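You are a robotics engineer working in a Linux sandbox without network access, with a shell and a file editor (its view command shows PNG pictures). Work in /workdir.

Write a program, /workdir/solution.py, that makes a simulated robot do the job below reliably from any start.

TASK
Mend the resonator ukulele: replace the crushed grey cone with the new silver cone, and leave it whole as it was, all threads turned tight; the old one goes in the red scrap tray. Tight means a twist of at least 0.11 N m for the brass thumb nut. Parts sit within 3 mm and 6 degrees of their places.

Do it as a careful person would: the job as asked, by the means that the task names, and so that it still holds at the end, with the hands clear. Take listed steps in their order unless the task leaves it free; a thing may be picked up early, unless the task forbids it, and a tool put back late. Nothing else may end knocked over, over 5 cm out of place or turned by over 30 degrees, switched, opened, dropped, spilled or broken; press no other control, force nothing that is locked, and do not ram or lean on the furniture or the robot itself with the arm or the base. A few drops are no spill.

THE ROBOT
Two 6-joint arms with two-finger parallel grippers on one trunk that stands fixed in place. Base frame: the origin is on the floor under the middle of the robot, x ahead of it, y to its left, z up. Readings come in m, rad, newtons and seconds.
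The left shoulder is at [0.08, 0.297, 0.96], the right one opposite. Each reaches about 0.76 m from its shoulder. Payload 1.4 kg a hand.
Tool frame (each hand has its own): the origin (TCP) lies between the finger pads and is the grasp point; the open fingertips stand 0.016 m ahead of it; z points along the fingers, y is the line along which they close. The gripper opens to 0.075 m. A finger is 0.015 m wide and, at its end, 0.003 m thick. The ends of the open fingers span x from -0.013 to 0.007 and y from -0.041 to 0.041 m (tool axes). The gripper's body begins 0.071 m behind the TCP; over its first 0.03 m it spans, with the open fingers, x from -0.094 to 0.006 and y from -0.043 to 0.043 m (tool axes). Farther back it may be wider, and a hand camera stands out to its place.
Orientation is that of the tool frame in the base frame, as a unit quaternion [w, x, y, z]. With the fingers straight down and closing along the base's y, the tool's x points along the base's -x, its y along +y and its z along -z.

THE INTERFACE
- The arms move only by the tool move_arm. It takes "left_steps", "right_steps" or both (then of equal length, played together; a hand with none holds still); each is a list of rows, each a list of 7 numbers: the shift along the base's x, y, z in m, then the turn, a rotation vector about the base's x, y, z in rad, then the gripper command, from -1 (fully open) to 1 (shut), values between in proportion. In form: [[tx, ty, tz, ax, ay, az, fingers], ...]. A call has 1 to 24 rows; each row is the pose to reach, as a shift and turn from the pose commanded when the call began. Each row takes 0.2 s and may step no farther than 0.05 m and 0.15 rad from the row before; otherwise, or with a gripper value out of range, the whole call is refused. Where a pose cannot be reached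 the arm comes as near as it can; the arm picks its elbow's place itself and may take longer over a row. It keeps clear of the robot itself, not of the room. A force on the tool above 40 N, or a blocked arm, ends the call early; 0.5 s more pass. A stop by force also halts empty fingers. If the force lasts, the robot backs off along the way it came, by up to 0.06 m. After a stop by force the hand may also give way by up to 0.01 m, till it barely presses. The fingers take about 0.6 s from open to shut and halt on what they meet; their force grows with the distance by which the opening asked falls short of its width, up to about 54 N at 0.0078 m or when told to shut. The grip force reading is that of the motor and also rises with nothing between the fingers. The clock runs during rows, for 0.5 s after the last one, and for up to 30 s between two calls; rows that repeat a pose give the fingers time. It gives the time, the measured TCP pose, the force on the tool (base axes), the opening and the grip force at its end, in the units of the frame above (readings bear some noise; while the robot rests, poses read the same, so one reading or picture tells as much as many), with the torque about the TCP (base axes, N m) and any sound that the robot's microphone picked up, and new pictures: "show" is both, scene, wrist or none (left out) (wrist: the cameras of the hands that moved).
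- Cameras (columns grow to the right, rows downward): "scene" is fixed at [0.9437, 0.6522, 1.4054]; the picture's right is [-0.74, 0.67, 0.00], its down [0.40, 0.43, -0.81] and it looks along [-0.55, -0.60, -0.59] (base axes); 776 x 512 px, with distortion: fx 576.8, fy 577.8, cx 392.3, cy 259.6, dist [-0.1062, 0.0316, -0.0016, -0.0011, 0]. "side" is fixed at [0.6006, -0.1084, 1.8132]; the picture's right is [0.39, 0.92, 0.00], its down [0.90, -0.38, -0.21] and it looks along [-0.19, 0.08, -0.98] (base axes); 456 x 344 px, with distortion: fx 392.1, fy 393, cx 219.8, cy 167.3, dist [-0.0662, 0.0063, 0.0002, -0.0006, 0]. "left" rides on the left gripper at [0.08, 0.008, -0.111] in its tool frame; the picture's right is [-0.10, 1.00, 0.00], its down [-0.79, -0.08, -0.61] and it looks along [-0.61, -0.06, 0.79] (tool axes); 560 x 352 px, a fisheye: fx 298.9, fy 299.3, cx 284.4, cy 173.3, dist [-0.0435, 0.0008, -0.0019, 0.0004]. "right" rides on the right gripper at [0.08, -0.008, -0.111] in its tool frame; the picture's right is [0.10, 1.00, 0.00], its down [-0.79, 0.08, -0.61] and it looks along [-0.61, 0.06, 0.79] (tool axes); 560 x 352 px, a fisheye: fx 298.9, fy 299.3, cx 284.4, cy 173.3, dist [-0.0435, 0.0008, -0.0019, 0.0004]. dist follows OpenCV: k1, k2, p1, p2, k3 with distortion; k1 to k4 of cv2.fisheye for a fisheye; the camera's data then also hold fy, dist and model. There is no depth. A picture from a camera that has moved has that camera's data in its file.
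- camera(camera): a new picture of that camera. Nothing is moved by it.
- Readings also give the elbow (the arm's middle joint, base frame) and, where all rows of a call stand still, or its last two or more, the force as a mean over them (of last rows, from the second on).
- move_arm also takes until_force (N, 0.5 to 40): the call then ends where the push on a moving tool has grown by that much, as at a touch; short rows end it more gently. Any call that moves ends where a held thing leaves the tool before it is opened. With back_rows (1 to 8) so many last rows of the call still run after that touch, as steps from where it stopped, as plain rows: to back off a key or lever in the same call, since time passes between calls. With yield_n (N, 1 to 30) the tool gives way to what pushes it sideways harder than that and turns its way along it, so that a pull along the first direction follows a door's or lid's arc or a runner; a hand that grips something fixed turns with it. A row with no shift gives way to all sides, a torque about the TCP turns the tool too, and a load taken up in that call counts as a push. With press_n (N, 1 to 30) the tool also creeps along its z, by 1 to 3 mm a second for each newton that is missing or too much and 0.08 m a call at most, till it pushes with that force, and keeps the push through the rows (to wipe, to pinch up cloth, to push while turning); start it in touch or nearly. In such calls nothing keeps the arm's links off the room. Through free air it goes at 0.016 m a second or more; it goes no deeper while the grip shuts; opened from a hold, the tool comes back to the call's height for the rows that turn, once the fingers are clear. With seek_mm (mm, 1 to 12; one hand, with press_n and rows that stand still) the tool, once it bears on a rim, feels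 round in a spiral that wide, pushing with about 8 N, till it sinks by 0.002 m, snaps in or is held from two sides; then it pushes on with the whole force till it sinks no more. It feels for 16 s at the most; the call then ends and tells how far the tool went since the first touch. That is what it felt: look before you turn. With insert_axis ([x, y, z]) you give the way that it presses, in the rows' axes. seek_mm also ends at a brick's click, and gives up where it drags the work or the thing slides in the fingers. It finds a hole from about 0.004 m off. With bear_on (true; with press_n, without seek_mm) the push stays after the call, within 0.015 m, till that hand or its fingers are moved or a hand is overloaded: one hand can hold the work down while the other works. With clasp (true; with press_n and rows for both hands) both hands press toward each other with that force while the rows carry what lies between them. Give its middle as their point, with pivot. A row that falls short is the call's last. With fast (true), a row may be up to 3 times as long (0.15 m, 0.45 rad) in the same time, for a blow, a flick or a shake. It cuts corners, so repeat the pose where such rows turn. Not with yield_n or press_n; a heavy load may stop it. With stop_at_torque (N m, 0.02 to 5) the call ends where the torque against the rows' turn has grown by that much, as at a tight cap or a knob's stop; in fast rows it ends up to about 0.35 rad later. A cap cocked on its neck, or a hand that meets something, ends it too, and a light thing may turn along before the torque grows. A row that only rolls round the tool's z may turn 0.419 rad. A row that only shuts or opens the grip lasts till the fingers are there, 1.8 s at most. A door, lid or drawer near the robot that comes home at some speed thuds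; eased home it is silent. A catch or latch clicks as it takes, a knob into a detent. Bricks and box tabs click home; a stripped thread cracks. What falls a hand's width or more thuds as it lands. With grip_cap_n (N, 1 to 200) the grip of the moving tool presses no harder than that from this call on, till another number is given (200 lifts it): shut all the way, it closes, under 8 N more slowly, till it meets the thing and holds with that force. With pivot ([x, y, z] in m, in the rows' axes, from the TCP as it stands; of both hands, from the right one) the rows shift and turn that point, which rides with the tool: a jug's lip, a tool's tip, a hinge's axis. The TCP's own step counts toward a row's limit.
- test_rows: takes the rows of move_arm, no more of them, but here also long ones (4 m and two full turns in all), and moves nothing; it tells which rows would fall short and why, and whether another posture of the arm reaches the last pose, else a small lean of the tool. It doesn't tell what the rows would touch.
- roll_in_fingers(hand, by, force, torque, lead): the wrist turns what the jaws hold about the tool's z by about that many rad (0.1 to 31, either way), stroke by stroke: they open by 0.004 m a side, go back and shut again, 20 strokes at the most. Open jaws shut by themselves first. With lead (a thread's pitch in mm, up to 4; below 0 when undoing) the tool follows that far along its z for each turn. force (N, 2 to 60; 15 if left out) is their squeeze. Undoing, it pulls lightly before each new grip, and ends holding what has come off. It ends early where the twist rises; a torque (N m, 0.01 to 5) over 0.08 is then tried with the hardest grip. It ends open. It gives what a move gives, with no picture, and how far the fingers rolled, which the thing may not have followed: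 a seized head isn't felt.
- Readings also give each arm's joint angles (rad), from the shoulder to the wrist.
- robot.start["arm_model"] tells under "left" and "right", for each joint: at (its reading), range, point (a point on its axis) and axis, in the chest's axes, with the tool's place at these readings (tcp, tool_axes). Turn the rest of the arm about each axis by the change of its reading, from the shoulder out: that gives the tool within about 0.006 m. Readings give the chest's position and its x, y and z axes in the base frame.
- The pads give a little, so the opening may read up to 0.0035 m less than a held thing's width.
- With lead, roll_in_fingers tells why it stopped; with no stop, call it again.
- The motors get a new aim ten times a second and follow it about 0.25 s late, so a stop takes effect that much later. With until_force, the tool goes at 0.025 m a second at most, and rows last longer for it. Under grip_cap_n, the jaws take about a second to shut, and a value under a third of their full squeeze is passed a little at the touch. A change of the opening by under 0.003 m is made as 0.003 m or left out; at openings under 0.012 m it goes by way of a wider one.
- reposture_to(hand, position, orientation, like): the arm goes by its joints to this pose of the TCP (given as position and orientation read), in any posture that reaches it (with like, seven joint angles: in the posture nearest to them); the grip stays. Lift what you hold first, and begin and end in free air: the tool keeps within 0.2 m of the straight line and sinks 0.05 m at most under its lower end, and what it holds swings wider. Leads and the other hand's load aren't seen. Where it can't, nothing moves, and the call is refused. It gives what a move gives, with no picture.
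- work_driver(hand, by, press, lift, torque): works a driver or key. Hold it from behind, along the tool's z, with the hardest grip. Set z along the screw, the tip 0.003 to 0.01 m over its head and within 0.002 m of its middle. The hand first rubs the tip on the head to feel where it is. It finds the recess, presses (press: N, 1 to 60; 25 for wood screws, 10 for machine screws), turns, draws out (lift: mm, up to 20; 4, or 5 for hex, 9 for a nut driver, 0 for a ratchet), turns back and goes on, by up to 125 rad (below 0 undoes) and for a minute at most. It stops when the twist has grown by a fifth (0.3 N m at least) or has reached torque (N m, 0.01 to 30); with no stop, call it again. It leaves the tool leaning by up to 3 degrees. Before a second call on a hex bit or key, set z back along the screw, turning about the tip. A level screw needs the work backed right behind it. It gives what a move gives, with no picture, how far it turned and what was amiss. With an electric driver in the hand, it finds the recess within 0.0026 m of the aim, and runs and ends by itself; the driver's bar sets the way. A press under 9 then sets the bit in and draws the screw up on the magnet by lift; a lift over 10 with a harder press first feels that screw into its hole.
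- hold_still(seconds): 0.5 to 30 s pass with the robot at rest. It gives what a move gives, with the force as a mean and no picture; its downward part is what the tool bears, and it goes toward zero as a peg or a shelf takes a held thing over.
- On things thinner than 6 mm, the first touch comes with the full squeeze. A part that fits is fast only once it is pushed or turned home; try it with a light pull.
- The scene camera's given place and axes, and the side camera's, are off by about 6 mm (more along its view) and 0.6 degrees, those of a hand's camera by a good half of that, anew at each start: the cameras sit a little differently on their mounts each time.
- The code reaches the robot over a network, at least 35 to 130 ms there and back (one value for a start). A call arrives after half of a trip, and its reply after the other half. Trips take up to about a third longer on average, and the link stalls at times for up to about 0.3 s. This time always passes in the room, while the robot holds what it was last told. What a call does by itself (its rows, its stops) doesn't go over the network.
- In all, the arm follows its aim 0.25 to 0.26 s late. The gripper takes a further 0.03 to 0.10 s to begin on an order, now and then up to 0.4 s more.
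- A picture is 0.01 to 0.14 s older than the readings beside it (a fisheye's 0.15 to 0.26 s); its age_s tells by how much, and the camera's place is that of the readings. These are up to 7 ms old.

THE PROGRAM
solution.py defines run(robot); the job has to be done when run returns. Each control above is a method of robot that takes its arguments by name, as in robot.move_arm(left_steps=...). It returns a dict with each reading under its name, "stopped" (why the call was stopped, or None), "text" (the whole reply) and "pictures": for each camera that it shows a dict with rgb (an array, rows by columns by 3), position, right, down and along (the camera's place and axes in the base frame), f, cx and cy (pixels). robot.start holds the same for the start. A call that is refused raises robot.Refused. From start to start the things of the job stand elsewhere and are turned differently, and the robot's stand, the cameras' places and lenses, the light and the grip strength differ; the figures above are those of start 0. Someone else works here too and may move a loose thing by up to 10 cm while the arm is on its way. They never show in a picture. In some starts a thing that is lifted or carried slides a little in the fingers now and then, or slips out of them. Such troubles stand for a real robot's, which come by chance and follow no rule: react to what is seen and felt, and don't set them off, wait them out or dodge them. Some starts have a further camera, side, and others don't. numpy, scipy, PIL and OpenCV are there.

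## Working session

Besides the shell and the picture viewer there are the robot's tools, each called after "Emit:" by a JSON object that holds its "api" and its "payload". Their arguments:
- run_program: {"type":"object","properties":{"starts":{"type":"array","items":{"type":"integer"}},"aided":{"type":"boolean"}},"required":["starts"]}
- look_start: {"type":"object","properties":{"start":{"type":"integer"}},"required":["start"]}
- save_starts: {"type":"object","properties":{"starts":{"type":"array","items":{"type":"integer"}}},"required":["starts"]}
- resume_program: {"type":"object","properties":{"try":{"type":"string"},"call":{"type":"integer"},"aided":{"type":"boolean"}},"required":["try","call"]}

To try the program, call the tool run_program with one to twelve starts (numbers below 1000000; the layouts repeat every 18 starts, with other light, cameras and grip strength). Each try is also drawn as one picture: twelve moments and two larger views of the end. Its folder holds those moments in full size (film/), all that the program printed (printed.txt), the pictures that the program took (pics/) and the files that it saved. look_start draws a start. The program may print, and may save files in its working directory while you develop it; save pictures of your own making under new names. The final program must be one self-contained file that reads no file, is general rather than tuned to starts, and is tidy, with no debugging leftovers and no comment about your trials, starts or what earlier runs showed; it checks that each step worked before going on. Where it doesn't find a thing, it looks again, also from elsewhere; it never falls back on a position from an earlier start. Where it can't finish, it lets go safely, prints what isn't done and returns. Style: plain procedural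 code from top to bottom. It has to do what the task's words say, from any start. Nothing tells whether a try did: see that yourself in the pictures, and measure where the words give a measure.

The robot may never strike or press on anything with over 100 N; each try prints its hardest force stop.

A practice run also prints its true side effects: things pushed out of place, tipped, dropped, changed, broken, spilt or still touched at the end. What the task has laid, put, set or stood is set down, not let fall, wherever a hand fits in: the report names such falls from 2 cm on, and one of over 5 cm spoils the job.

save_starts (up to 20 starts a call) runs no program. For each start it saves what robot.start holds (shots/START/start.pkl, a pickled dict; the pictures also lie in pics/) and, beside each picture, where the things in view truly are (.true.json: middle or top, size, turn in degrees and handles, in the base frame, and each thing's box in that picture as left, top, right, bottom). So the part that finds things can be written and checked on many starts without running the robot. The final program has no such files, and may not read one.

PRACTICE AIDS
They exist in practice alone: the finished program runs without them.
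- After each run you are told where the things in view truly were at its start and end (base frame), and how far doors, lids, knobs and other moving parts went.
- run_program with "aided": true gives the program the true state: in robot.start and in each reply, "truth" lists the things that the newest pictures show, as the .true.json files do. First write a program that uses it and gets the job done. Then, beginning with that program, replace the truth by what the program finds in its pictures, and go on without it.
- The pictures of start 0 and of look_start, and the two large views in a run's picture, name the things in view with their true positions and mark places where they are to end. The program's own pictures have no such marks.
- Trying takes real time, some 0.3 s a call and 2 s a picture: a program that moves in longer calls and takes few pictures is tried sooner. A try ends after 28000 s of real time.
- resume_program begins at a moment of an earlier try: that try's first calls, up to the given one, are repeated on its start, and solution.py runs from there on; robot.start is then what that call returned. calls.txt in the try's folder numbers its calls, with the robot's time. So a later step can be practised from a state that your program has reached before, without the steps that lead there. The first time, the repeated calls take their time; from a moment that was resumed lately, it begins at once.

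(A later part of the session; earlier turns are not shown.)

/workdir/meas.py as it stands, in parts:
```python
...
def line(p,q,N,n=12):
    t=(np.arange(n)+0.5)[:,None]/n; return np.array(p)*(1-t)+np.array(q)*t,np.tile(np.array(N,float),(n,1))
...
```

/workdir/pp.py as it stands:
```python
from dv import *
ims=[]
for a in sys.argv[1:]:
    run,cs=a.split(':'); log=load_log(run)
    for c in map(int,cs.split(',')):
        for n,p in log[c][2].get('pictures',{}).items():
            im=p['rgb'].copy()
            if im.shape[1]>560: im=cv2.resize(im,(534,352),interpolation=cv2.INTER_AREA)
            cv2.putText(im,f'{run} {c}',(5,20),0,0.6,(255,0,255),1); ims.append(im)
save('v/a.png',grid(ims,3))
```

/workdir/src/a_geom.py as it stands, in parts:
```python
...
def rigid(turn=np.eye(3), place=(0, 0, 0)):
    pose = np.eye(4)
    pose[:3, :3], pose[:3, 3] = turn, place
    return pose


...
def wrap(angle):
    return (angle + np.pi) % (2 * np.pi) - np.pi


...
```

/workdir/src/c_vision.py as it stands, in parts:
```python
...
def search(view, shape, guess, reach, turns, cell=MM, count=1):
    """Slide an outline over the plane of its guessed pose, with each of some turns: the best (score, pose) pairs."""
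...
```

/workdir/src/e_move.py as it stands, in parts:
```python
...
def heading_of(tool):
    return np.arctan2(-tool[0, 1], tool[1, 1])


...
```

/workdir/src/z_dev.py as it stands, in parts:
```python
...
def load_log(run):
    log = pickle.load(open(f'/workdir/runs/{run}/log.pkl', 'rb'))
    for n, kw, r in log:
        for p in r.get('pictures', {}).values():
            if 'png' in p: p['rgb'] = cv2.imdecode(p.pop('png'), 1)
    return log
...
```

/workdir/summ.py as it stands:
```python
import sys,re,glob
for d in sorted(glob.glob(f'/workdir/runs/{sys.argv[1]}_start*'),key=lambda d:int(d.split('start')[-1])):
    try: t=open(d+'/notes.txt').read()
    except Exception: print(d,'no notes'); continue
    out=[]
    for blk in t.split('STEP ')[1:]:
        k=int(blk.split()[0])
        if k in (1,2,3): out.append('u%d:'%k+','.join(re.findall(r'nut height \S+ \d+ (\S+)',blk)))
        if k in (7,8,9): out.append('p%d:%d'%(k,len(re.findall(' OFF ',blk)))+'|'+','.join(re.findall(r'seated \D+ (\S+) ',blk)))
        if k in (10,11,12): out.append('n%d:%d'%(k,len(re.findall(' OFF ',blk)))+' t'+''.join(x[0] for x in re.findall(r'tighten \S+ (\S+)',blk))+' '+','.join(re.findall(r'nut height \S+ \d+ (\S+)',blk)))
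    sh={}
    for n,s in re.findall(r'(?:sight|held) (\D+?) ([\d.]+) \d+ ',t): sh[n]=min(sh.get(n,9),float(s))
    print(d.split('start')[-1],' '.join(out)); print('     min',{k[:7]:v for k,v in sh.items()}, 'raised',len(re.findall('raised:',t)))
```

```bash
cd /workdir && sed -n 366,378p runs/044_start79/notes.txt | cut -c1-330; python3 - <<'E'
from dv import *
log=load_log('044_start79')
for c in range(383,390):
    n,kw,r=log[c]; print(c,n,{k:v for k,v in kw.items() if 'steps' not in k},len(kw.get('left_steps',[])),np.array(kw['left_steps'][-1]).round(4),r['left_position'],r['left_ft_force'],r['left_finger_gap'],r['left_finger_force'],r['left_joint angles'])
print(np.array(log[387][1]['left_steps']).round(4)); print(log[387][2]['text'][:600])
E
python3 pp.py 044_start79:384,385
```

```text
STEP 11 screw on thumb nut 2 call 383 t 978.0 real 2264
  #383 t978 swing 40 -48 48
  #383 t978 grip left thumb nut swing 0 tilt 40 spare 1 [623.1 103.2 805.7   0.2   0.1 -88.4]
  #384 t981 sight thumb nut 0.91 40 [-0.5  2.2 -0.3 -0.  -0.  -0. ]
  #384 t981 grip left thumb nut swing 0 tilt 40 spare 1 [623.1 103.2 805.7   0.2   0.1 -88.4]
  #385 t983 sight thumb nut 1.0 44 [ 0.2 -2.5 -0.2  0.   0.  -0. ]
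  #387 t985 REPLY stopped in row 2 (left hand): the force on the tool passed its limit at 42 N (the readings are from after the stop); the commanded pose is now the measured one ['stops so far: 1, the hardest at 42 N', 'stopped in row 2 (left hand): the force on the tool passed its limit at 42 N (the readings are from after the 
  #387 t985 raised: stopped in row 2 (left hand): the force on the tool passed its limit at 42 N (the readings are from after the stop); the commanded pose is now the measured one
  #387 t985 TROUBLE stopped in row 2 (left hand): the force on the tool passed its limit at 42 N (the readings are from after the stop); the commanded pose is now the measured one
  #388 t987 REPLY None ['stops so far: 1, the hardest at 42 N']
  #389 t990 REPLY None ['stops so far: 1, the hardest at 42 N']
  #390 t991 REPLY None ['stops so far: 1, the hardest at 42 N']
  #391 t992 REPLY None ['stops so far: 1, the hardest at 42 N']
383 move_arm {'show': 'wrist'} 3 [-0.002 -0.001  0.01   0.002  0.006  0.07   0.253] [0.5547, 0.235, 0.85] [1.1, 0.0, -0.4] 0.0288 0.0 [0.122, 0.901, 0.0, 1.033, 0.937, 1.534, -0.038]
384 move_arm {'show': 'wrist'} 10 [-0.234 -0.049  0.038 -0.052 -0.174 -0.277  0.253] [0.3189, 0.1864, 0.8874] [1.6, 0.0, -0.3] 0.0288 0.1 [0.396, -0.129, 0.0, 2.342, 0.48, 1.534, -0.033]
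385 move_arm {'show': 'wrist'} 7 [ 0.056 -0.024 -0.106 -0.101 -0.241 -0.001  0.253] [0.3744, 0.1623, 0.7827] [-0.4, 0.3, 0.3] 0.0288 0.1 [0.4, 0.29, 0.0, 2.578, -0.44, 1.536, -0.031]
386 move_arm {} 2 [ 0.002 -0.001 -0.025 -0.001  0.001 -0.     0.253] [0.3755, 0.1622, 0.7579] [-9.1, 3.4, 16.4] 0.0288 0.0 [0.4, 0.41, 0.0, 2.581, -0.559, 1.536, -0.033]
387 move_arm {} 2 [ 0.002 -0.    -0.001  0.003 -0.007 -0.011  0.253] [0.3756, 0.1627, 0.758] [-4.5, 0.9, 9.8] 0.0288 0.1 [0.398, 0.408, 0.0, 2.58, -0.552, 1.536, -0.033]
388 move_arm {'grip_cap_n': 200} 3 [ 0.     0.     0.     0.     0.     0.    -0.035] [0.3743, 0.1602, 0.7582] [-7.6, 0.9, 13.5] 0.0385 0.1 [0.4, 0.407, 0.0, 2.58, -0.552, 1.524, -0.026]
389 move_arm {} 14 [-0.109  0.287  0.195 -0.051  0.529  0.962 -1.   ] [0.2668, 0.4492, 0.9519] [-1.0, -0.5, -0.6] 0.0746 0.1 [-0.641, -0.075, 0.0, 1.995, 1.025, 1.522, -0.084]
[[ 0.002 -0.    -0.001  0.003 -0.007 -0.011  0.253]
 [ 0.002 -0.    -0.001  0.003 -0.007 -0.011  0.253]]
clock: 985.3
left_position: [0.3756, 0.1627, 0.758]
left_orientation: [0.336, 0.206, 0.916, -0.078]
left_ft_force: [-4.5, 0.9, 9.8]
left_moment: [0.19, -0.03, 0.08]
left_finger_gap: 0.0288
left_finger_force: 0.1
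left_joint angles: [0.398, 0.408, 0.0, 2.58, -0.552, 1.536, -0.033]
left_elbow: [0.1749, 0.2519, 1.2021]
right_position: [0.2602, -0.4494, 0.9501]
right_orientation: [0.082, 0.295, 0.952, -0.026]
right_ft_force: [0.0, 0.2, -0.1]
right_moment: [-0.03, 0.01, 0.01]
right_finger_gap: 0.075
right_finger_force: 0.1
right_joint angles: [-0.639, -0.072, 0.0, 1.997, 1.044, 1.566, -0.037]
right_
```

View /workdir/v/a.png

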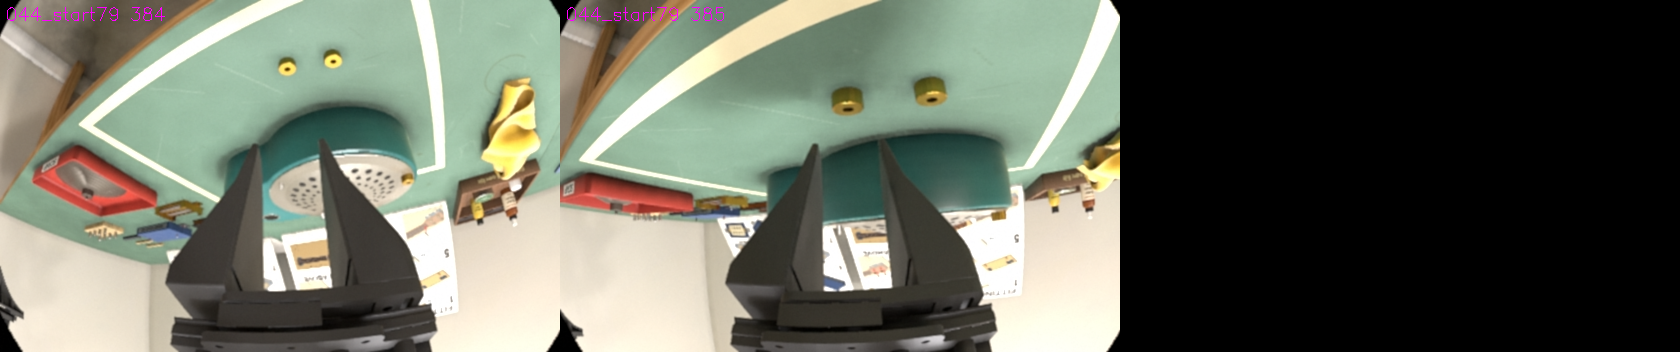

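```bash
cd /workdir && W=150 ./nt 044_start82 | grep -A7 -B3 "TROUBLE" | grep -v "REPLY\|raised" | cut -c1-150; python3 - <<'E'
from dv import *
import glob,re
out=[]
for d in sorted(glob.glob('runs/04[34]_start*')):
    log=pickle.load(open(d+'/log.pkl','rb')); t=open(d+'/notes.txt').read()
    for m in re.finditer(r'#(\d+) t\d+ shut (\D+?) 0',t):
        c=int(m.group(1)); k=c-1
        while re.search(r'#%d t\d+ eased'%k,t): k-=1
        s='left' if 'left_steps' in log[c][1] else 'right'
        out.append((log[k-1][2][s+'_ft_force'][2],log[k][2][s+'_ft_force'][2],c-1-k,m.group(2),d[5:],c))
out.sort(reverse=True); print(len(out)); print(out[:25])
E
```

```text
  #156 t450 held cover plate 0.94 362 [-0.1 -0.5  0.5  0.1 -0.1 -0.1]
  #157 t452 TROUBLE stopped in row 6 (left hand): the held thing left the tool; the commanded pose is now the measured one
  #164 t469 askew cover plate 2.75 [(0.2, 0.43, 0.2, 0.82), (0.2, 0.43, 0.15, 0.82)] [441.9 187.6 781.3 -27.4  12.1 -81.9]
        TRUE plate [0.455, 0.186, 0.797] -81.0 28 0.728
  #164 t469 grip left cover plate swing 23 tilt 15 spare 1 [518. 276. 740.   0.   0.   0.]
  #165 t501 sight cover plate 0.96 409 [ 1.  -3.3  2.1 -0.6 -0.5 -0.4]
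  #168 t505 shut cover plate 0.0194 59.2 [-0.5 -1.1 -0.5  0.1 -0.3  0.1]
        TRUE plate [0.456, 0.187, 0.806] -81.0 27 0.738
  #169 t507 held cover plate 0.93 372 [-0.2 -0.5 -0.1  0.3 -0.1 -0.3]
--
  #270 t688 held cover plate 0.95 367 [-0.2 -0.1  0.3 -0.1 -0.   0.1]
  #271 t689 TROUBLE stopped in row 4 (left hand): the held thing left the tool; the commanded pose is now the measured one
  #278 t706 askew cover plate 2.85 [(0.2, 0.5, 0.3, 0.77), (0.2, 0.49, 0.29, 0.78)] [520.4 279.1 736.9   0.3  -0.1 -93.2]
        TRUE plate [0.527, 0.274, 0.755] -92.0  0.74
  #278 t706 grip left cover plate swing -1 tilt 10 spare 1 [518. 276. 740.   0.   0.   0.]
  #279 t739 sight cover plate 0.97 401 [ 0.7 -1.8  3.3 -0.4  0.1  0.3]
  #282 t743 shut cover plate 0.0194 59.0 [-0.3  0.5  0.4 -0.1  0.   0. ]
        TRUE plate [0.525, 0.274, 0.765] -92.0  0.75
  #283 t744 held cover plate 0.96 371 [-0.1  0.2  0.4  0.   0.1  0. ]
298
[(16.7, 20.2, 3, 'thumb nut', '044_start79', 410), (10.4, 13.7, 3, 'thumb nut', '043_start63', 276), (9.9, 22.0, 3, 'thumb nut', '043_start61', 416), (9.7, 12.5, 3, 'thumb nut', '043_start63', 403), (8.9, 9.9, 2, 'bridge', '043_start61', 255), (7.3, 17.5, 3, 'thumb nut', '043_start66', 278), (7.1, 6.7, 1, 'bridge', '043_start58', 245), (6.8, 11.6, 3, 'thumb nut', '043_start57', 369), (6.2, 11.0, 3, 'bridge', '044_start79', 261), (5.8, 10.0, 3, 'thumb nut', '044_start77', 445), (5.4, 9.6, 2, 'bridge', '044_start77', 277), (5.0, 4.0, 1, 'bridge', '044_start73', 177), (5.0, 3.3, 1, 'thumb nut', '043_start69', 296), (4.4, 12.3, 2, 'thumb nut', '043_start61', 348), (4.4, 7.0, 3, 'thumb nut', '043_start63', 429), (3.9, 7.9, 2, 'thumb nut', '044_start77', 384), (3.7, 3.8, 1, 'thumb nut', '043_start55', 307), (3.6, 2.9, 0, 'thumb nut', '043_start58', 327), (3.1, 4.7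, 2, 'thumb nut', '043_start67', 329), (3.0, 3.0, 0, 'bridge', '043_start66', 175), (2.8, 7.2, 3, 'thumb nut', '043_start63', 388), (2.8, 6.8, 2, 'thumb nut', '043_start69', 409), (2.6, 1.2, 0, 'thumb nut', '043_start54', 277), (2.4, 3.5, 1, 'bridge', '043_start58', 181), (2.2, 2.0, 0, 'bridge', '044_start76', 199)]
```

```bash
cd /workdir && ls runs/044_start73 | head -30; python3 - <<'E'
from dv import *
import glob,re
for d in sorted(glob.glob('runs/04[34]_start*')):
    log=pickle.load(open(d+'/log.pkl','rb')); rows={}
    c0=pickle.load(open(d+'/step10.pkl','rb'))[0]
    for c in range(c0,len(log)):
        T={t['name']:t for t in log[c][2].get('truth',[]) or []}
        b=T.get('teal resonator ukulele body')
        if not b: continue
        for n in ('round wooden bridge','silver cover plate','new silver cone'):
            if n in T:
                a=np.radians(b['yaw']); w=np.array(b['centre'][:2])-0.0375*np.array([np.cos(a),np.sin(a)])
                rows.setdefault(n.split()[-1],[]).append(np.r_[(np.array(T[n]['centre'][:2])-w)*1e3,T[n]['yaw']-b['yaw']])
    print(d[5:],' '.join('%s %d %.1f (%.0f deg)'%(n,len(v),norm(np.mean(v[-len(v)//2:],0)[:2]),np.mean(v,0)[2]*(n!='cone')) for n,v in rows.items()))
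E
```

```text
calls.txt
film
film.png
log.pkl
notes.txt
pics
printed.txt
solution.py
step00.pkl
step01.pkl
step02.pkl
step03.pkl
step04.pkl
step05.pkl
step06.pkl
step07.pkl
step08.pkl
step09.pkl
step10.pkl
step11.pkl
step12.pkl
step13.pkl
step14.pkl
043_start54 bridge 170 0.8 (1 deg) plate 170 0.5 (0 deg) cone 170 0.9 (-0 deg)
043_start55 bridge 172 0.8 (0 deg) plate 172 0.5 (-0 deg) cone 172 1.5 (0 deg)
043_start57 bridge 168 1.2 (1 deg) plate 168 1.2 (-0 deg) cone 168 0.6 (-0 deg)
043_start58 bridge 157 0.2 (-1 deg) plate 157 0.2 (0 deg) cone 157 0.2 (-0 deg)
043_start61 bridge 253 2.1 (0 deg) plate 253 0.5 (0 deg) cone 253 1.8 (-0 deg)
043_start63 bridge 214 1.4 (1 deg) plate 214 0.0 (0 deg) cone 214 1.0 (-0 deg)
043_start64 bridge 161 1.9 (1 deg) plate 161 1.0 (-0 deg) cone 161 1.3 (-0 deg)
043_start66 bridge 183 1.2 (0 deg) plate 183 1.2 (0 deg) cone 183 1.5 (0 deg)
043_start67 bridge 170 1.4 (0 deg) plate 170 0.9 (0 deg) cone 170 1.4 (-0 deg)
043_start69 bridge 169 0.5 (0 deg) plate 169 0.8 (-0 deg) cone 169 0.5 (-0 deg)
043_start70 bridge 254 0.7 (1 deg) plate 254 0.8 (0 deg) cone 254 0.7 (0 deg)
043_start71 bridge 155 0.6 (0 deg) plate 155 1.2 (0 deg) cone 155 0.6 (-0 deg)
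044_start72 bridge 203 1.7 (0 deg) plate 203 0.4 (-0 deg) cone 203 1.5 (-0 deg)
044_start73 bridge 206 2.3 (1 deg) plate 206 1.2 (0 deg) cone 206 1.7 (0 deg)
044_start76 bridge 179 0.8 (0 deg) plate 179 0.9 (0 deg) cone 179 1.2 (-0 deg)
044_start77 bridge 258 2.2 (0 deg) plate 258 0.9 (-0 deg) cone 258 1.6 (0 deg)
044_start79 bridge 231 0.5 (0 deg) plate 231 0.9 (-0 deg) cone 231 0.5 (-0 deg)
044_start81 bridge 186 1.2 (1 deg) plate 186 0.6 (0 deg) cone 186 1.3 (-0 deg)
044_start82 bridge 199 1.5 (0 deg) plate 199 0.7 (-0 deg) cone 199 1.4 (-0 deg)
044_start84 bridge 182 0.5 (1 deg) plate 182 1.0 (0 deg) cone 182 0.8 (0 deg)
044_start85 bridge 184 1.1 (0 deg) plate 184 0.2 (-0 deg) cone 184 1.4 (-0 deg)
044_start86 bridge 212 1.6 (0 deg) plate 212 0.8 (-0 deg) cone 212 0.8 (-0 deg)
044_start87 bridge 245 2.0 (0 deg) plate 245 0.9 (0 deg) cone 245 1.6 (-0 deg)
044_start88 bridge 196 0.6 (0 deg) plate 196 0.8 (0 deg) cone 196 0.6 (0 deg)
```

```bash
cd /workdir && python3 summ.py 044; grep -h "tighten" runs/044_start*/notes.txt | awk '{print $4,$5}' | tr '\n' ';' | fold -w 200
```

```text
72 u1:1.1,5.5,6.2 u2:1.7,5.5,6.6 u3:1.6,5.3,5.9,5.8 p7:7|0.75 p8:7|0.95 p9:6|0.96 n10:10 tTT 5.9,1.0 n11:10 tTT 6.6,1.6 n12:10 tTT 6.5,1.6
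     min {'new con': 0.73, 'body': 0.82, 'thumb n': 0.0, 'cover p': 0.89, 'bridge': 0.83, 'tray': 0.96, 'crushed': 0.38} raised 2
73 u1:1.3,5.7,5.8 u2:2.0,5.9,6.7 u3:1.7,5.8,6.2 p7:9|0.69 p8:7|0.91 p9:8|0.96 n10:25 tTT 6.1,0.0 n11:11 tTT 5.6,1.0 n12:25 tTT 5.3,0.2
     min {'new con': 0.69, 'body': 0.79, 'thumb n': 0.75, 'cover p': 0.9, 'bridge': 0.79, 'tray': 0.93, 'crushed': 0.41} raised 1
76 u1:1.2,5.4,6.4 u2:2.0,6.2,6.9 u3:1.8,5.1,5.9,6.2 p7:7|0.59 p8:7|0.96 p9:6|0.97 n10:9 tTT 4.7,2.2 n11:10 tTT 6.8,2.5 n12:9 tTT 6.3,2.0
     min {'new con': 0.58, 'body': 0.85, 'thumb n': 0.68, 'cover p': 0.86, 'bridge': 0.82, 'tray': 0.75, 'crushed': 0.6} raised 0
77 u1:1.4,5.7,6.7 u2:1.6,5.6,6.5 u3:2.2,5.7,6.2,6.4 p7:8|0.62 p8:7|0.97 p9:7|0.96 n10:39 tTT 5.5,2.4 n11:9 tTT 6.6,2.3 n12:8 tTT 7.6,2.9
     min {'new con': 0.58, 'body': 0.69, 'thumb n': 0.45, 'cover p': 0.92, 'bridge': 0.82, 'tray': 0.44, 'crushed': 0.52} raised 2
79 u1:1.5,5.5,6.4 u2:1.9,5.6,6.8 u3:1.4,5.5,6.2 p7:7|0.81 p8:6|0.96 p9:6|0.94 n10:8 tTT 6.1,1.5 n11:9 tTT 6.6,1.9 n12:8 tTT 6.3,1.5
     min {'new con': 0.54, 'body': 0.81, 'thumb n': 0.0, 'cover p': 0.91, 'bridge': 0.79, 'tray': 0.89, 'crushed': 0.42} raised 4
81 u1:1.5,5.6,5.9 u2:1.9,5.8,6.8 u3:1.5,5.9,6.6 p7:9|0.88 p8:6|0.96 p9:6|0.93 n10:11 tTT 5.8,1.1 n11:12 tTT 6.1,1.5 n12:10 tTT 6.6,1.6
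     min {'new con': 0.5, 'body': 0.77, 'thumb n': 0.59, 'cover p': 0.92, 'bridge': 0.85, 'tray': 0.84, 'crushed': 0.62} raised 0
82 u1:1.4,5.6,6.4 u2:2.1,6.3,6.9 u3:1.5,6.0,6.2 p7:8|0.75 p8:6|0.93 p9:6|0.97 n10:22 tTT 5.5,-0.2 n11:12 tTT 5.5,0.7 n12:13 tTT 4.9,0.7
     min {'new con': 0.63, 'body': 0.77, 'thumb n': 0.73, 'cover p': 0.93, 'bridge': 0.83, 'tray': 0.81, 'crushed': 0.64} raised 2
84 u1:1.7,5.9,6.3 u2:1.9,6.2,7.3 u3:1.8,6.1,7.0 p7:8|0.81 p8:6|0.93 p9:7|0.95 n10:12 tTT 4.6,0.2 n11:10 tTT 5.5,0.8 n12:12 tTT 5.3,0.4
     min {'new con': 0.56, 'body': 0.62, 'thumb n': 0.73, 'cover p': 0.91, 'bridge': 0.81, 'tray': 0.62, 'crushed': 0.59} raised 2
85 u1:2.1,6.1,7.0 u2:1.7,5.7,6.8 u3:1.8,5.9,6.0,6.0 p7:8|0.62 p8:6|0.99 p9:7|0.97 n10:10 tTT 6.7,1.9 n11:10 tTT 6.5,1.9 n12:10 tTT 6.4,1.9
     min {'new con': 0.74, 'body': 0.76, 'thumb n': 0.64, 'cover p': 0.91, 'bridge': 0.79, 'tray': 0.83, 'crushed': 0.31} raised 1
86 u1:1.3,5.6,6.5 u2:1.9,5.9,6.6 u3:1.6,5.9,6.5 p7:7|0.78 p8:7|0.98 p9:6|0.96 n10:39 tTT 5.0,0.0 n11:12 tTT 6.0,1.3 n12:12 tTT 5.2,0.5
     min {'new con': 0.66, 'body': 0.8, 'thumb n': 0.75, 'cover p': 0.85, 'bridge': 0.76, 'tray': 0.62, 'crushed': 0.7} raised 0
87 u1:1.4,5.6,6.4 u2:1.9,6.0,6.7 u3:1.6,5.7,6.0 p7:7|0.78 p8:7|0.92 p9:6|0.97 n10:42 tTT 6.2,1.8 n11:9 tTT 6.4,2.3 n12:11 tTT 6.7,2.1
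     min {'new con': 0.62, 'body': 0.78, 'thumb n': 0.61, 'cover p': 0.86, 'bridge': 0.92, 'tray': 0.56, 'crushed': 0.68} raised 1
88 u1:1.4,5.3,6.5 u2:1.9,5.5,6.6 u3:1.7,5.8,6.4 p7:7|0.75 p8:6|0.93 p9:6|0.95 n10:10 tTT 6.6,1.9 n11:10 tTT 6.6,2.2 n12:12 tTT 6.2,1.9
     min {'new con': 0.5, 'body': 0.75, 'thumb n': 0.68, 'cover p': 0.9, 'bridge': 0.74, 'tray': 0.69, 'crushed': 0.71} raised 2
0.04 True;0.07 True;0.41 True;0.48 True;0.1 True;0.13 True;0.26 True;0.27 True;0.1 True;0.14 True;0.16 True;0.21 True;0.14 True;0.19 True;0.14 True;0.17 True;0.59 True;0.02 True;0.45 True;0.46 True;0.
44 True;0.48 True;0.6 True;0.61 True;0.5 True;0.07 True;0.04 True;0.04 True;0.06 True;0.09 True;0.45 True;0.46 True;0.38 True;0.39 True;0.11 True;0.14 True;0.46 True;0.49 True;0.07 True;0.06 True;0.42
 True;0.42 True;0.38 True;0.43 True;0.12 True;0.18 True;0.33 True;0.34 True;0.44 True;0.44 True;0.52 True;0.56 True;0.33 True;0.34 True;0.38 True;0.42 True;0.38 True;0.41 True;0.04 True;0.06 True;0.13
 True;0.13 True;0.3 True;0.3 True;0.45 True;0.46 True;0.2 True;0.25 True;0.05 True;0.04 True;0.04 True;0.06 True;
```

```bash
cd /workdir && cat > t59.py <<'E'
from dv import *
import re,glob
for d in sorted(glob.glob(f'runs/{sys.argv[1]}_start*')):
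    log=pickle.load(open(d+'/log.pkl','rb')); t=open(d+'/notes.txt').read(); ms=list(re.finditer(r'#(\d+) t\d+ tighten (\S+) (\S+) (\S+) (\S+)',t)); line=[]
    for m in ms:
        c=int(m.group(1)); p=np.array(log[c][2]['left_position'])
        def yaw(k):
            return min([x for x in log[k][2].get('truth',[]) if 'thumb' in x['name']],key=lambda x:norm(np.array(x['centre'])-p))['yaw']
        def hd(k):
            w,x,y,z=log[k][2]['left_orientation']; return np.degrees(heading_of(rigid(Rotation.from_quat([x,y,z,w]).as_matrix())))
        row=re.search(r'row (\d+)',log[c][2]['stopped'] or 'row 0').group(1)
        line.append('r%s hand%+.0f nut%+.0f,%+.0f,%+.0f M%.2f F%.0f'%(row,hd(c)-hd(c-1),*(np.degrees(wrap(np.radians(yaw(k)-yaw(k-1)))) for k in (c-1,c,c+1)),log[c][2]['left_moment'][2],float(m.group(5))))
    for k in range(0,len(line),2): print(d[-2:],' | '.join(line[k:k+2]))
print(log[c][2]['stopped'])
E
python3 t59.py 044
```

```text
72 r2 hand-3 nut+0,-4,+0 M-0.01 F32 | r3 hand-5 nut+0,+0,+0 M0.00 F30
72 r5 hand-24 nut+0,-4,+0 M-0.17 F32 | r6 hand-28 nut+0,-3,+0 M-0.09 F28
72 r3 hand-6 nut+0,-1,+0 M-0.03 F30 | r3 hand-8 nut+0,-1,+0 M-0.02 F29
73 r3 hand-15 nut+0,+0,+0 M-0.04 F31 | r3 hand-16 nut+0,-1,+0 M0.00 F29
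73 r3 hand-6 nut+0,-3,+0 M-0.04 F30 | r3 hand-8 nut+0,-3,+0 M-0.04 F27
73 r3 hand-9 nut+0,-3,+0 M-0.07 F32 | r4 hand-12 nut+0,-2,+0 M-0.03 F31
76 r3 hand-8 nut+0,-3,+0 M-0.12 F28 | r4 hand-11 nut+0,-4,+0 M-0.07 F28
76 r3 hand-8 nut+0,-2,+0 M-0.05 F27 | r3 hand-10 nut+0,-3,+0 M-0.07 F28
76 r7 hand-34 nut+0,-4,+0 M-0.05 F27 | r2 hand-1 nut+0,+0,+0 M-0.04 F29
77 r5 hand-26 nut+0,+0,+0 M0.02 F27 | r5 hand-26 nut+0,+0,+0 M-0.04 F27
77 r6 hand-26 nut+0,+0,+0 M-0.05 F27 | r6 hand-27 nut+0,-1,+0 M0.00 F26
77 r7 hand-34 nut+0,+0,+0 M-0.01 F27 | r7 hand-35 nut+0,+0,+0 M-0.02 F28
79 r6 hand-29 nut+0,-2,+0 M-0.07 F29 | r3 hand-4 nut+0,+0,+0 M-0.13 F32
79 r2 hand-2 nut+1,-7,+0 M-0.02 F33 | r2 hand-2 nut+0,-2,+0 M-0.07 F29
79 r3 hand-4 nut+0,-2,+0 M-0.05 F28 | r3 hand-5 nut+0,-2,+0 M-0.06 F28
81 r5 hand-26 nut+0,+0,+0 M-0.05 F27 | r6 hand-27 nut+0,-1,+0 M-0.03 F28
81 r5 hand-22 nut+0,+0,+0 M-0.01 F28 | r5 hand-23 nut+0,-1,+0 M-0.02 F26
81 r3 hand-7 nut+0,-1,+0 M-0.09 F32 | r3 hand-8 nut+0,+0,+0 M-0.03 F29
82 r6 hand-26 nut+0,-1,+0 M-0.01 F29 | r6 hand-28 nut+0,+0,+0 M0.00 F30
82 r3 hand-4 nut+0,+0,+0 M-0.07 F36 | r3 hand-4 nut+0,+0,+0 M-0.11 F35
82 r5 hand-24 nut+0,+0,+0 M0.03 F34 | r5 hand-24 nut+0,-1,+0 M-0.03 F32
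84 r5 hand-22 nut+0,-2,+0 M0.00 F31 | r5 hand-25 nut+0,-1,+0 M0.02 F32
84 r3 hand-7 nut+0,-3,+0 M-0.05 F29 | r4 hand-10 nut+0,-3,+0 M-0.05 F31
84 r4 hand-19 nut+0,+0,+0 M-0.01 F31 | r4 hand-20 nut+0,+0,+0 M-0.04 F28
85 r5 hand-25 nut+0,+0,+0 M0.01 F33 | r5 hand-26 nut+0,-1,+0 M-0.02 F32
85 r6 hand-30 nut+0,-2,+0 M-0.07 F28 | r6 hand-32 nut+0,-2,+0 M-0.10 F29
85 r4 hand-19 nut+0,+0,+0 M-0.02 F32 | r4 hand-20 nut+0,+0,+0 M0.00 F34
86 r5 hand-22 nut+0,-3,+0 M-0.11 F33 | r5 hand-25 nut+0,+0,+0 M-0.04 F34
86 r5 hand-22 nut+0,-2,+0 M-0.10 F33 | r5 hand-24 nut+0,-1,+0 M-0.02 F32
86 r3 hand-3 nut+0,-1,+0 M-0.06 F32 | r3 hand-4 nut+0,+0,+0 M-0.04 F32
87 r3 hand-7 nut+0,+0,+0 M-0.01 F31 | r3 hand-8 nut+0,+0,+0 M-0.06 F31
87 r4 hand-17 nut+0,+0,+0 M0.04 F35 | r4 hand-17 nut+0,+0,+0 M-0.04 F30
87 r6 hand-26 nut+0,+0,+0 M-0.02 F32 | r6 hand-27 nut-1,+0,+0 M-0.01 F33
88 r4 hand-12 nut+0,-3,+0 M-0.09 F32 | r3 hand-15 nut+0,+0,+0 M-0.06 F27
88 r3 hand-3 nut+0,-2,+0 M-0.03 F31 | r3 hand-3 nut+0,-7,+0 M0.04 F29
88 r2 hand-2 nut+0,-3,+0 M0.02 F29 | r3 hand-4 nut+0,+0,+0 M0.00 F30
stopped in row 3 (left hand): the torque grew by the amount asked; the commanded pose is now the measured one
```

```bash
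cd /workdir && for s in 72 77 81 85 87; do echo $s $(W=170 ./nt 044_start$s 10 12 | grep "spun\|tighten" | awk '{print $3,$4,$5,$6,$7}' | sed 's/\[.*//' | tr '\n' ';'); done; python3 - <<'E'
from dv import *
import re
for s in (77,79):
    d=f'runs/044_start{s}'; log=pickle.load(open(d+'/log.pkl','rb')); t=open(d+'/notes.txt').read()
    c=int(re.findall(r'#(\d+) t\d+ tighten',t)[-2])
    for k in range(c-6,c+8):
        n,kw,r=log[k]; print(k,{a:b for a,b in kw.items() if 'steps' not in a},len(kw['left_steps']),r['left_finger_gap'],r['left_finger_force'],r['left_ft_force'],r['left_moment'],r['left_joint angles'][-1],r['clock'])
E
```

```text
72 spun 9 0.0149 25.7 ;tighten 0.04 True 0.0139 31.6;tighten 0.07 True 0.0139 29.8;spun 15 0.0143 18.9 ;tighten 0.41 True 0.0139 31.5;tighten 0.48 True 0.0139 28.2;spun 9 0.0109 0.0 ;tighten 0.1 True 0.0139 30.2;tighten 0.13 True 0.0139 28.9;
77 spun 9 0.0142 21.9 ;tighten 0.45 True 0.014 27.0;tighten 0.46 True 0.014 26.8;spun 14 0.0142 23.3 ;tighten 0.44 True 0.014 27.3;tighten 0.48 True 0.014 26.5;spun 10 0.0143 20.3 ;tighten 0.6 True 0.014 27.2;tighten 0.61 True 0.014 27.9;
81 spun 9 0.0142 22.5 ;tighten 0.45 True 0.0142 27.4;tighten 0.46 True 0.0142 28.4;spun 10 0.0149 26.9 ;tighten 0.38 True 0.0139 28.2;tighten 0.39 True 0.0142 26.3;spun 9 0.0149 26.9 ;tighten 0.11 True 0.0139 32.2;tighten 0.14 True 0.0139 29.0;
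85 spun 9 0.0143 26.0 ;tighten 0.44 True 0.014 33.4;tighten 0.44 True 0.014 32.4;spun 15 0.0143 24.4 ;tighten 0.52 True 0.014 28.3;tighten 0.56 True 0.014 29.3;spun 9 0.0143 23.6 ;tighten 0.33 True 0.0138 32.3;tighten 0.34 True 0.014 34.0;
87 spun 9 0.0148 31.4 ;tighten 0.13 True 0.0141 30.6;tighten 0.13 True 0.0141 30.7;spun 9 0.0143 28.4 ;tighten 0.3 True 0.0141 34.6;tighten 0.3 True 0.0141 30.1;spun 9 0.0141 28.2 ;tighten 0.45 True 0.0141 32.2;tighten 0.46 True 0.0141 32.8;
546 {'fast': True} 20 0.0142 23.1 [-1.7, 1.8, -0.9] [-0.06, -0.02, 0.05] -1.939 1338.4
547 {'fast': True} 20 0.0143 20.3 [1.5, -0.9, 2.0] [0.03, 0.12, -0.04] -1.946 1343.5
548 {} 3 0.0263 0.0 [0.6, 0.0, 0.5] [0.0, 0.02, 0.01] -1.946 1344.6
549 {'fast': True} 5 0.0263 0.1 [-0.5, -0.2, 0.3] [-0.03, -0.01, -0.03] 0.049 1346.2
550 {} 2 0.0263 0.1 [-0.1, -0.3, 0.1] [0.01, 0.06, 0.01] 0.049 1347.2
551 {'grip_cap_n': 35} 4 0.0148 30.4 [0.2, -0.7, 0.1] [-0.03, 0.02, 0.01] 0.047 1348.9
552 {'stop_at_torque': 0.18} 15 0.014 27.2 [2.6, 0.7, -0.8] [-0.04, 0.05, -0.01] -0.529 1351.2
553 {'grip_cap_n': 200} 3 0.0261 0.1 [0.5, -0.2, -0.2] [0.0, -0.03, -0.01] -0.529 1352.5
554 {'fast': True} 2 0.0261 0.0 [-1.2, 1.2, -1.0] [-0.01, -0.02, -0.02] 0.04 1353.6
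555 {} 2 0.0261 0.0 [-1.1, 1.0, -0.1] [0.01, 0.01, 0.0] 0.049 1354.5
556 {'grip_cap_n': 35} 4 0.0147 30.7 [-0.8, 1.3, 0.5] [-0.16, -0.01, 0.07] 0.047 1356.5
557 {'stop_at_torque': 0.18} 15 0.014 27.9 [1.5, 0.2, 0.2] [0.0, 0.11, -0.02] -0.536 1358.8
558 {'grip_cap_n': 200} 3 0.026 0.1 [-0.8, -0.8, 2.5] [0.02, -0.03, -0.02] -0.534 1360.2
559 {} 3 0.0261 0.1 [0.6, -0.1, 2.5] [0.03, -0.06, 0.0] -0.534 1361.4
538 {'fast': True} 20 0.0145 22.4 [2.7, -1.1, 2.3] [0.02, 0.05, 0.04] -1.967 1334.1
539 {'fast': True} 20 0.013 0.1 [0.2, -0.1, 0.6] [-0.03, 0.0, 0.02] -1.457 1339.0
540 {} 3 0.026 0.1 [-0.6, 0.6, -0.1] [-0.04, 0.01, -0.01] -1.457 1340.5
541 {'fast': True} 4 0.026 0.0 [-1.3, 0.7, -0.3] [0.01, 0.02, -0.06] -0.058 1341.9
542 {} 2 0.026 0.1 [1.3, -2.1, 1.4] [-0.02, 0.0, -0.03] -0.049 1342.9
543 {'grip_cap_n': 35} 4 0.0141 27.4 [-1.0, -0.4, -0.3] [0.0, -0.08, 0.03] -0.044 1344.7
544 {'stop_at_torque': 0.18} 15 0.0141 28.2 [1.7, -1.1, 1.3] [0.1, -0.06, -0.05] -0.105 1345.7
545 {'grip_cap_n': 200} 3 0.026 0.0 [2.0, -2.2, 1.5] [0.02, -0.02, -0.01] -0.105 1347.1
546 {'fast': True} 1 0.026 0.1 [2.7, -2.0, 1.4] [0.01, 0.04, -0.05] -0.038 1347.8
547 {} 2 0.026 0.0 [1.2, -0.4, 0.5] [-0.06, -0.05, 0.03] -0.04 1348.8
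548 {'grip_cap_n': 35} 4 0.0141 28.6 [-2.3, 0.6, -0.3] [0.04, -0.09, -0.02] -0.042 1350.8
549 {'stop_at_torque': 0.18} 15 0.0141 28.0 [0.6, 0.0, -1.3] [0.05, 0.07, -0.06] -0.134 1351.9
550 {'grip_cap_n': 200} 3 0.026 0.0 [1.5, -1.3, 1.5] [0.0, 0.03, -0.03] -0.122 1353.2
551 {} 3 0.026 0.2 [1.2, -1.5, 1.3] [0.03, -0.01, -0.06] -0.122 1354.4
```

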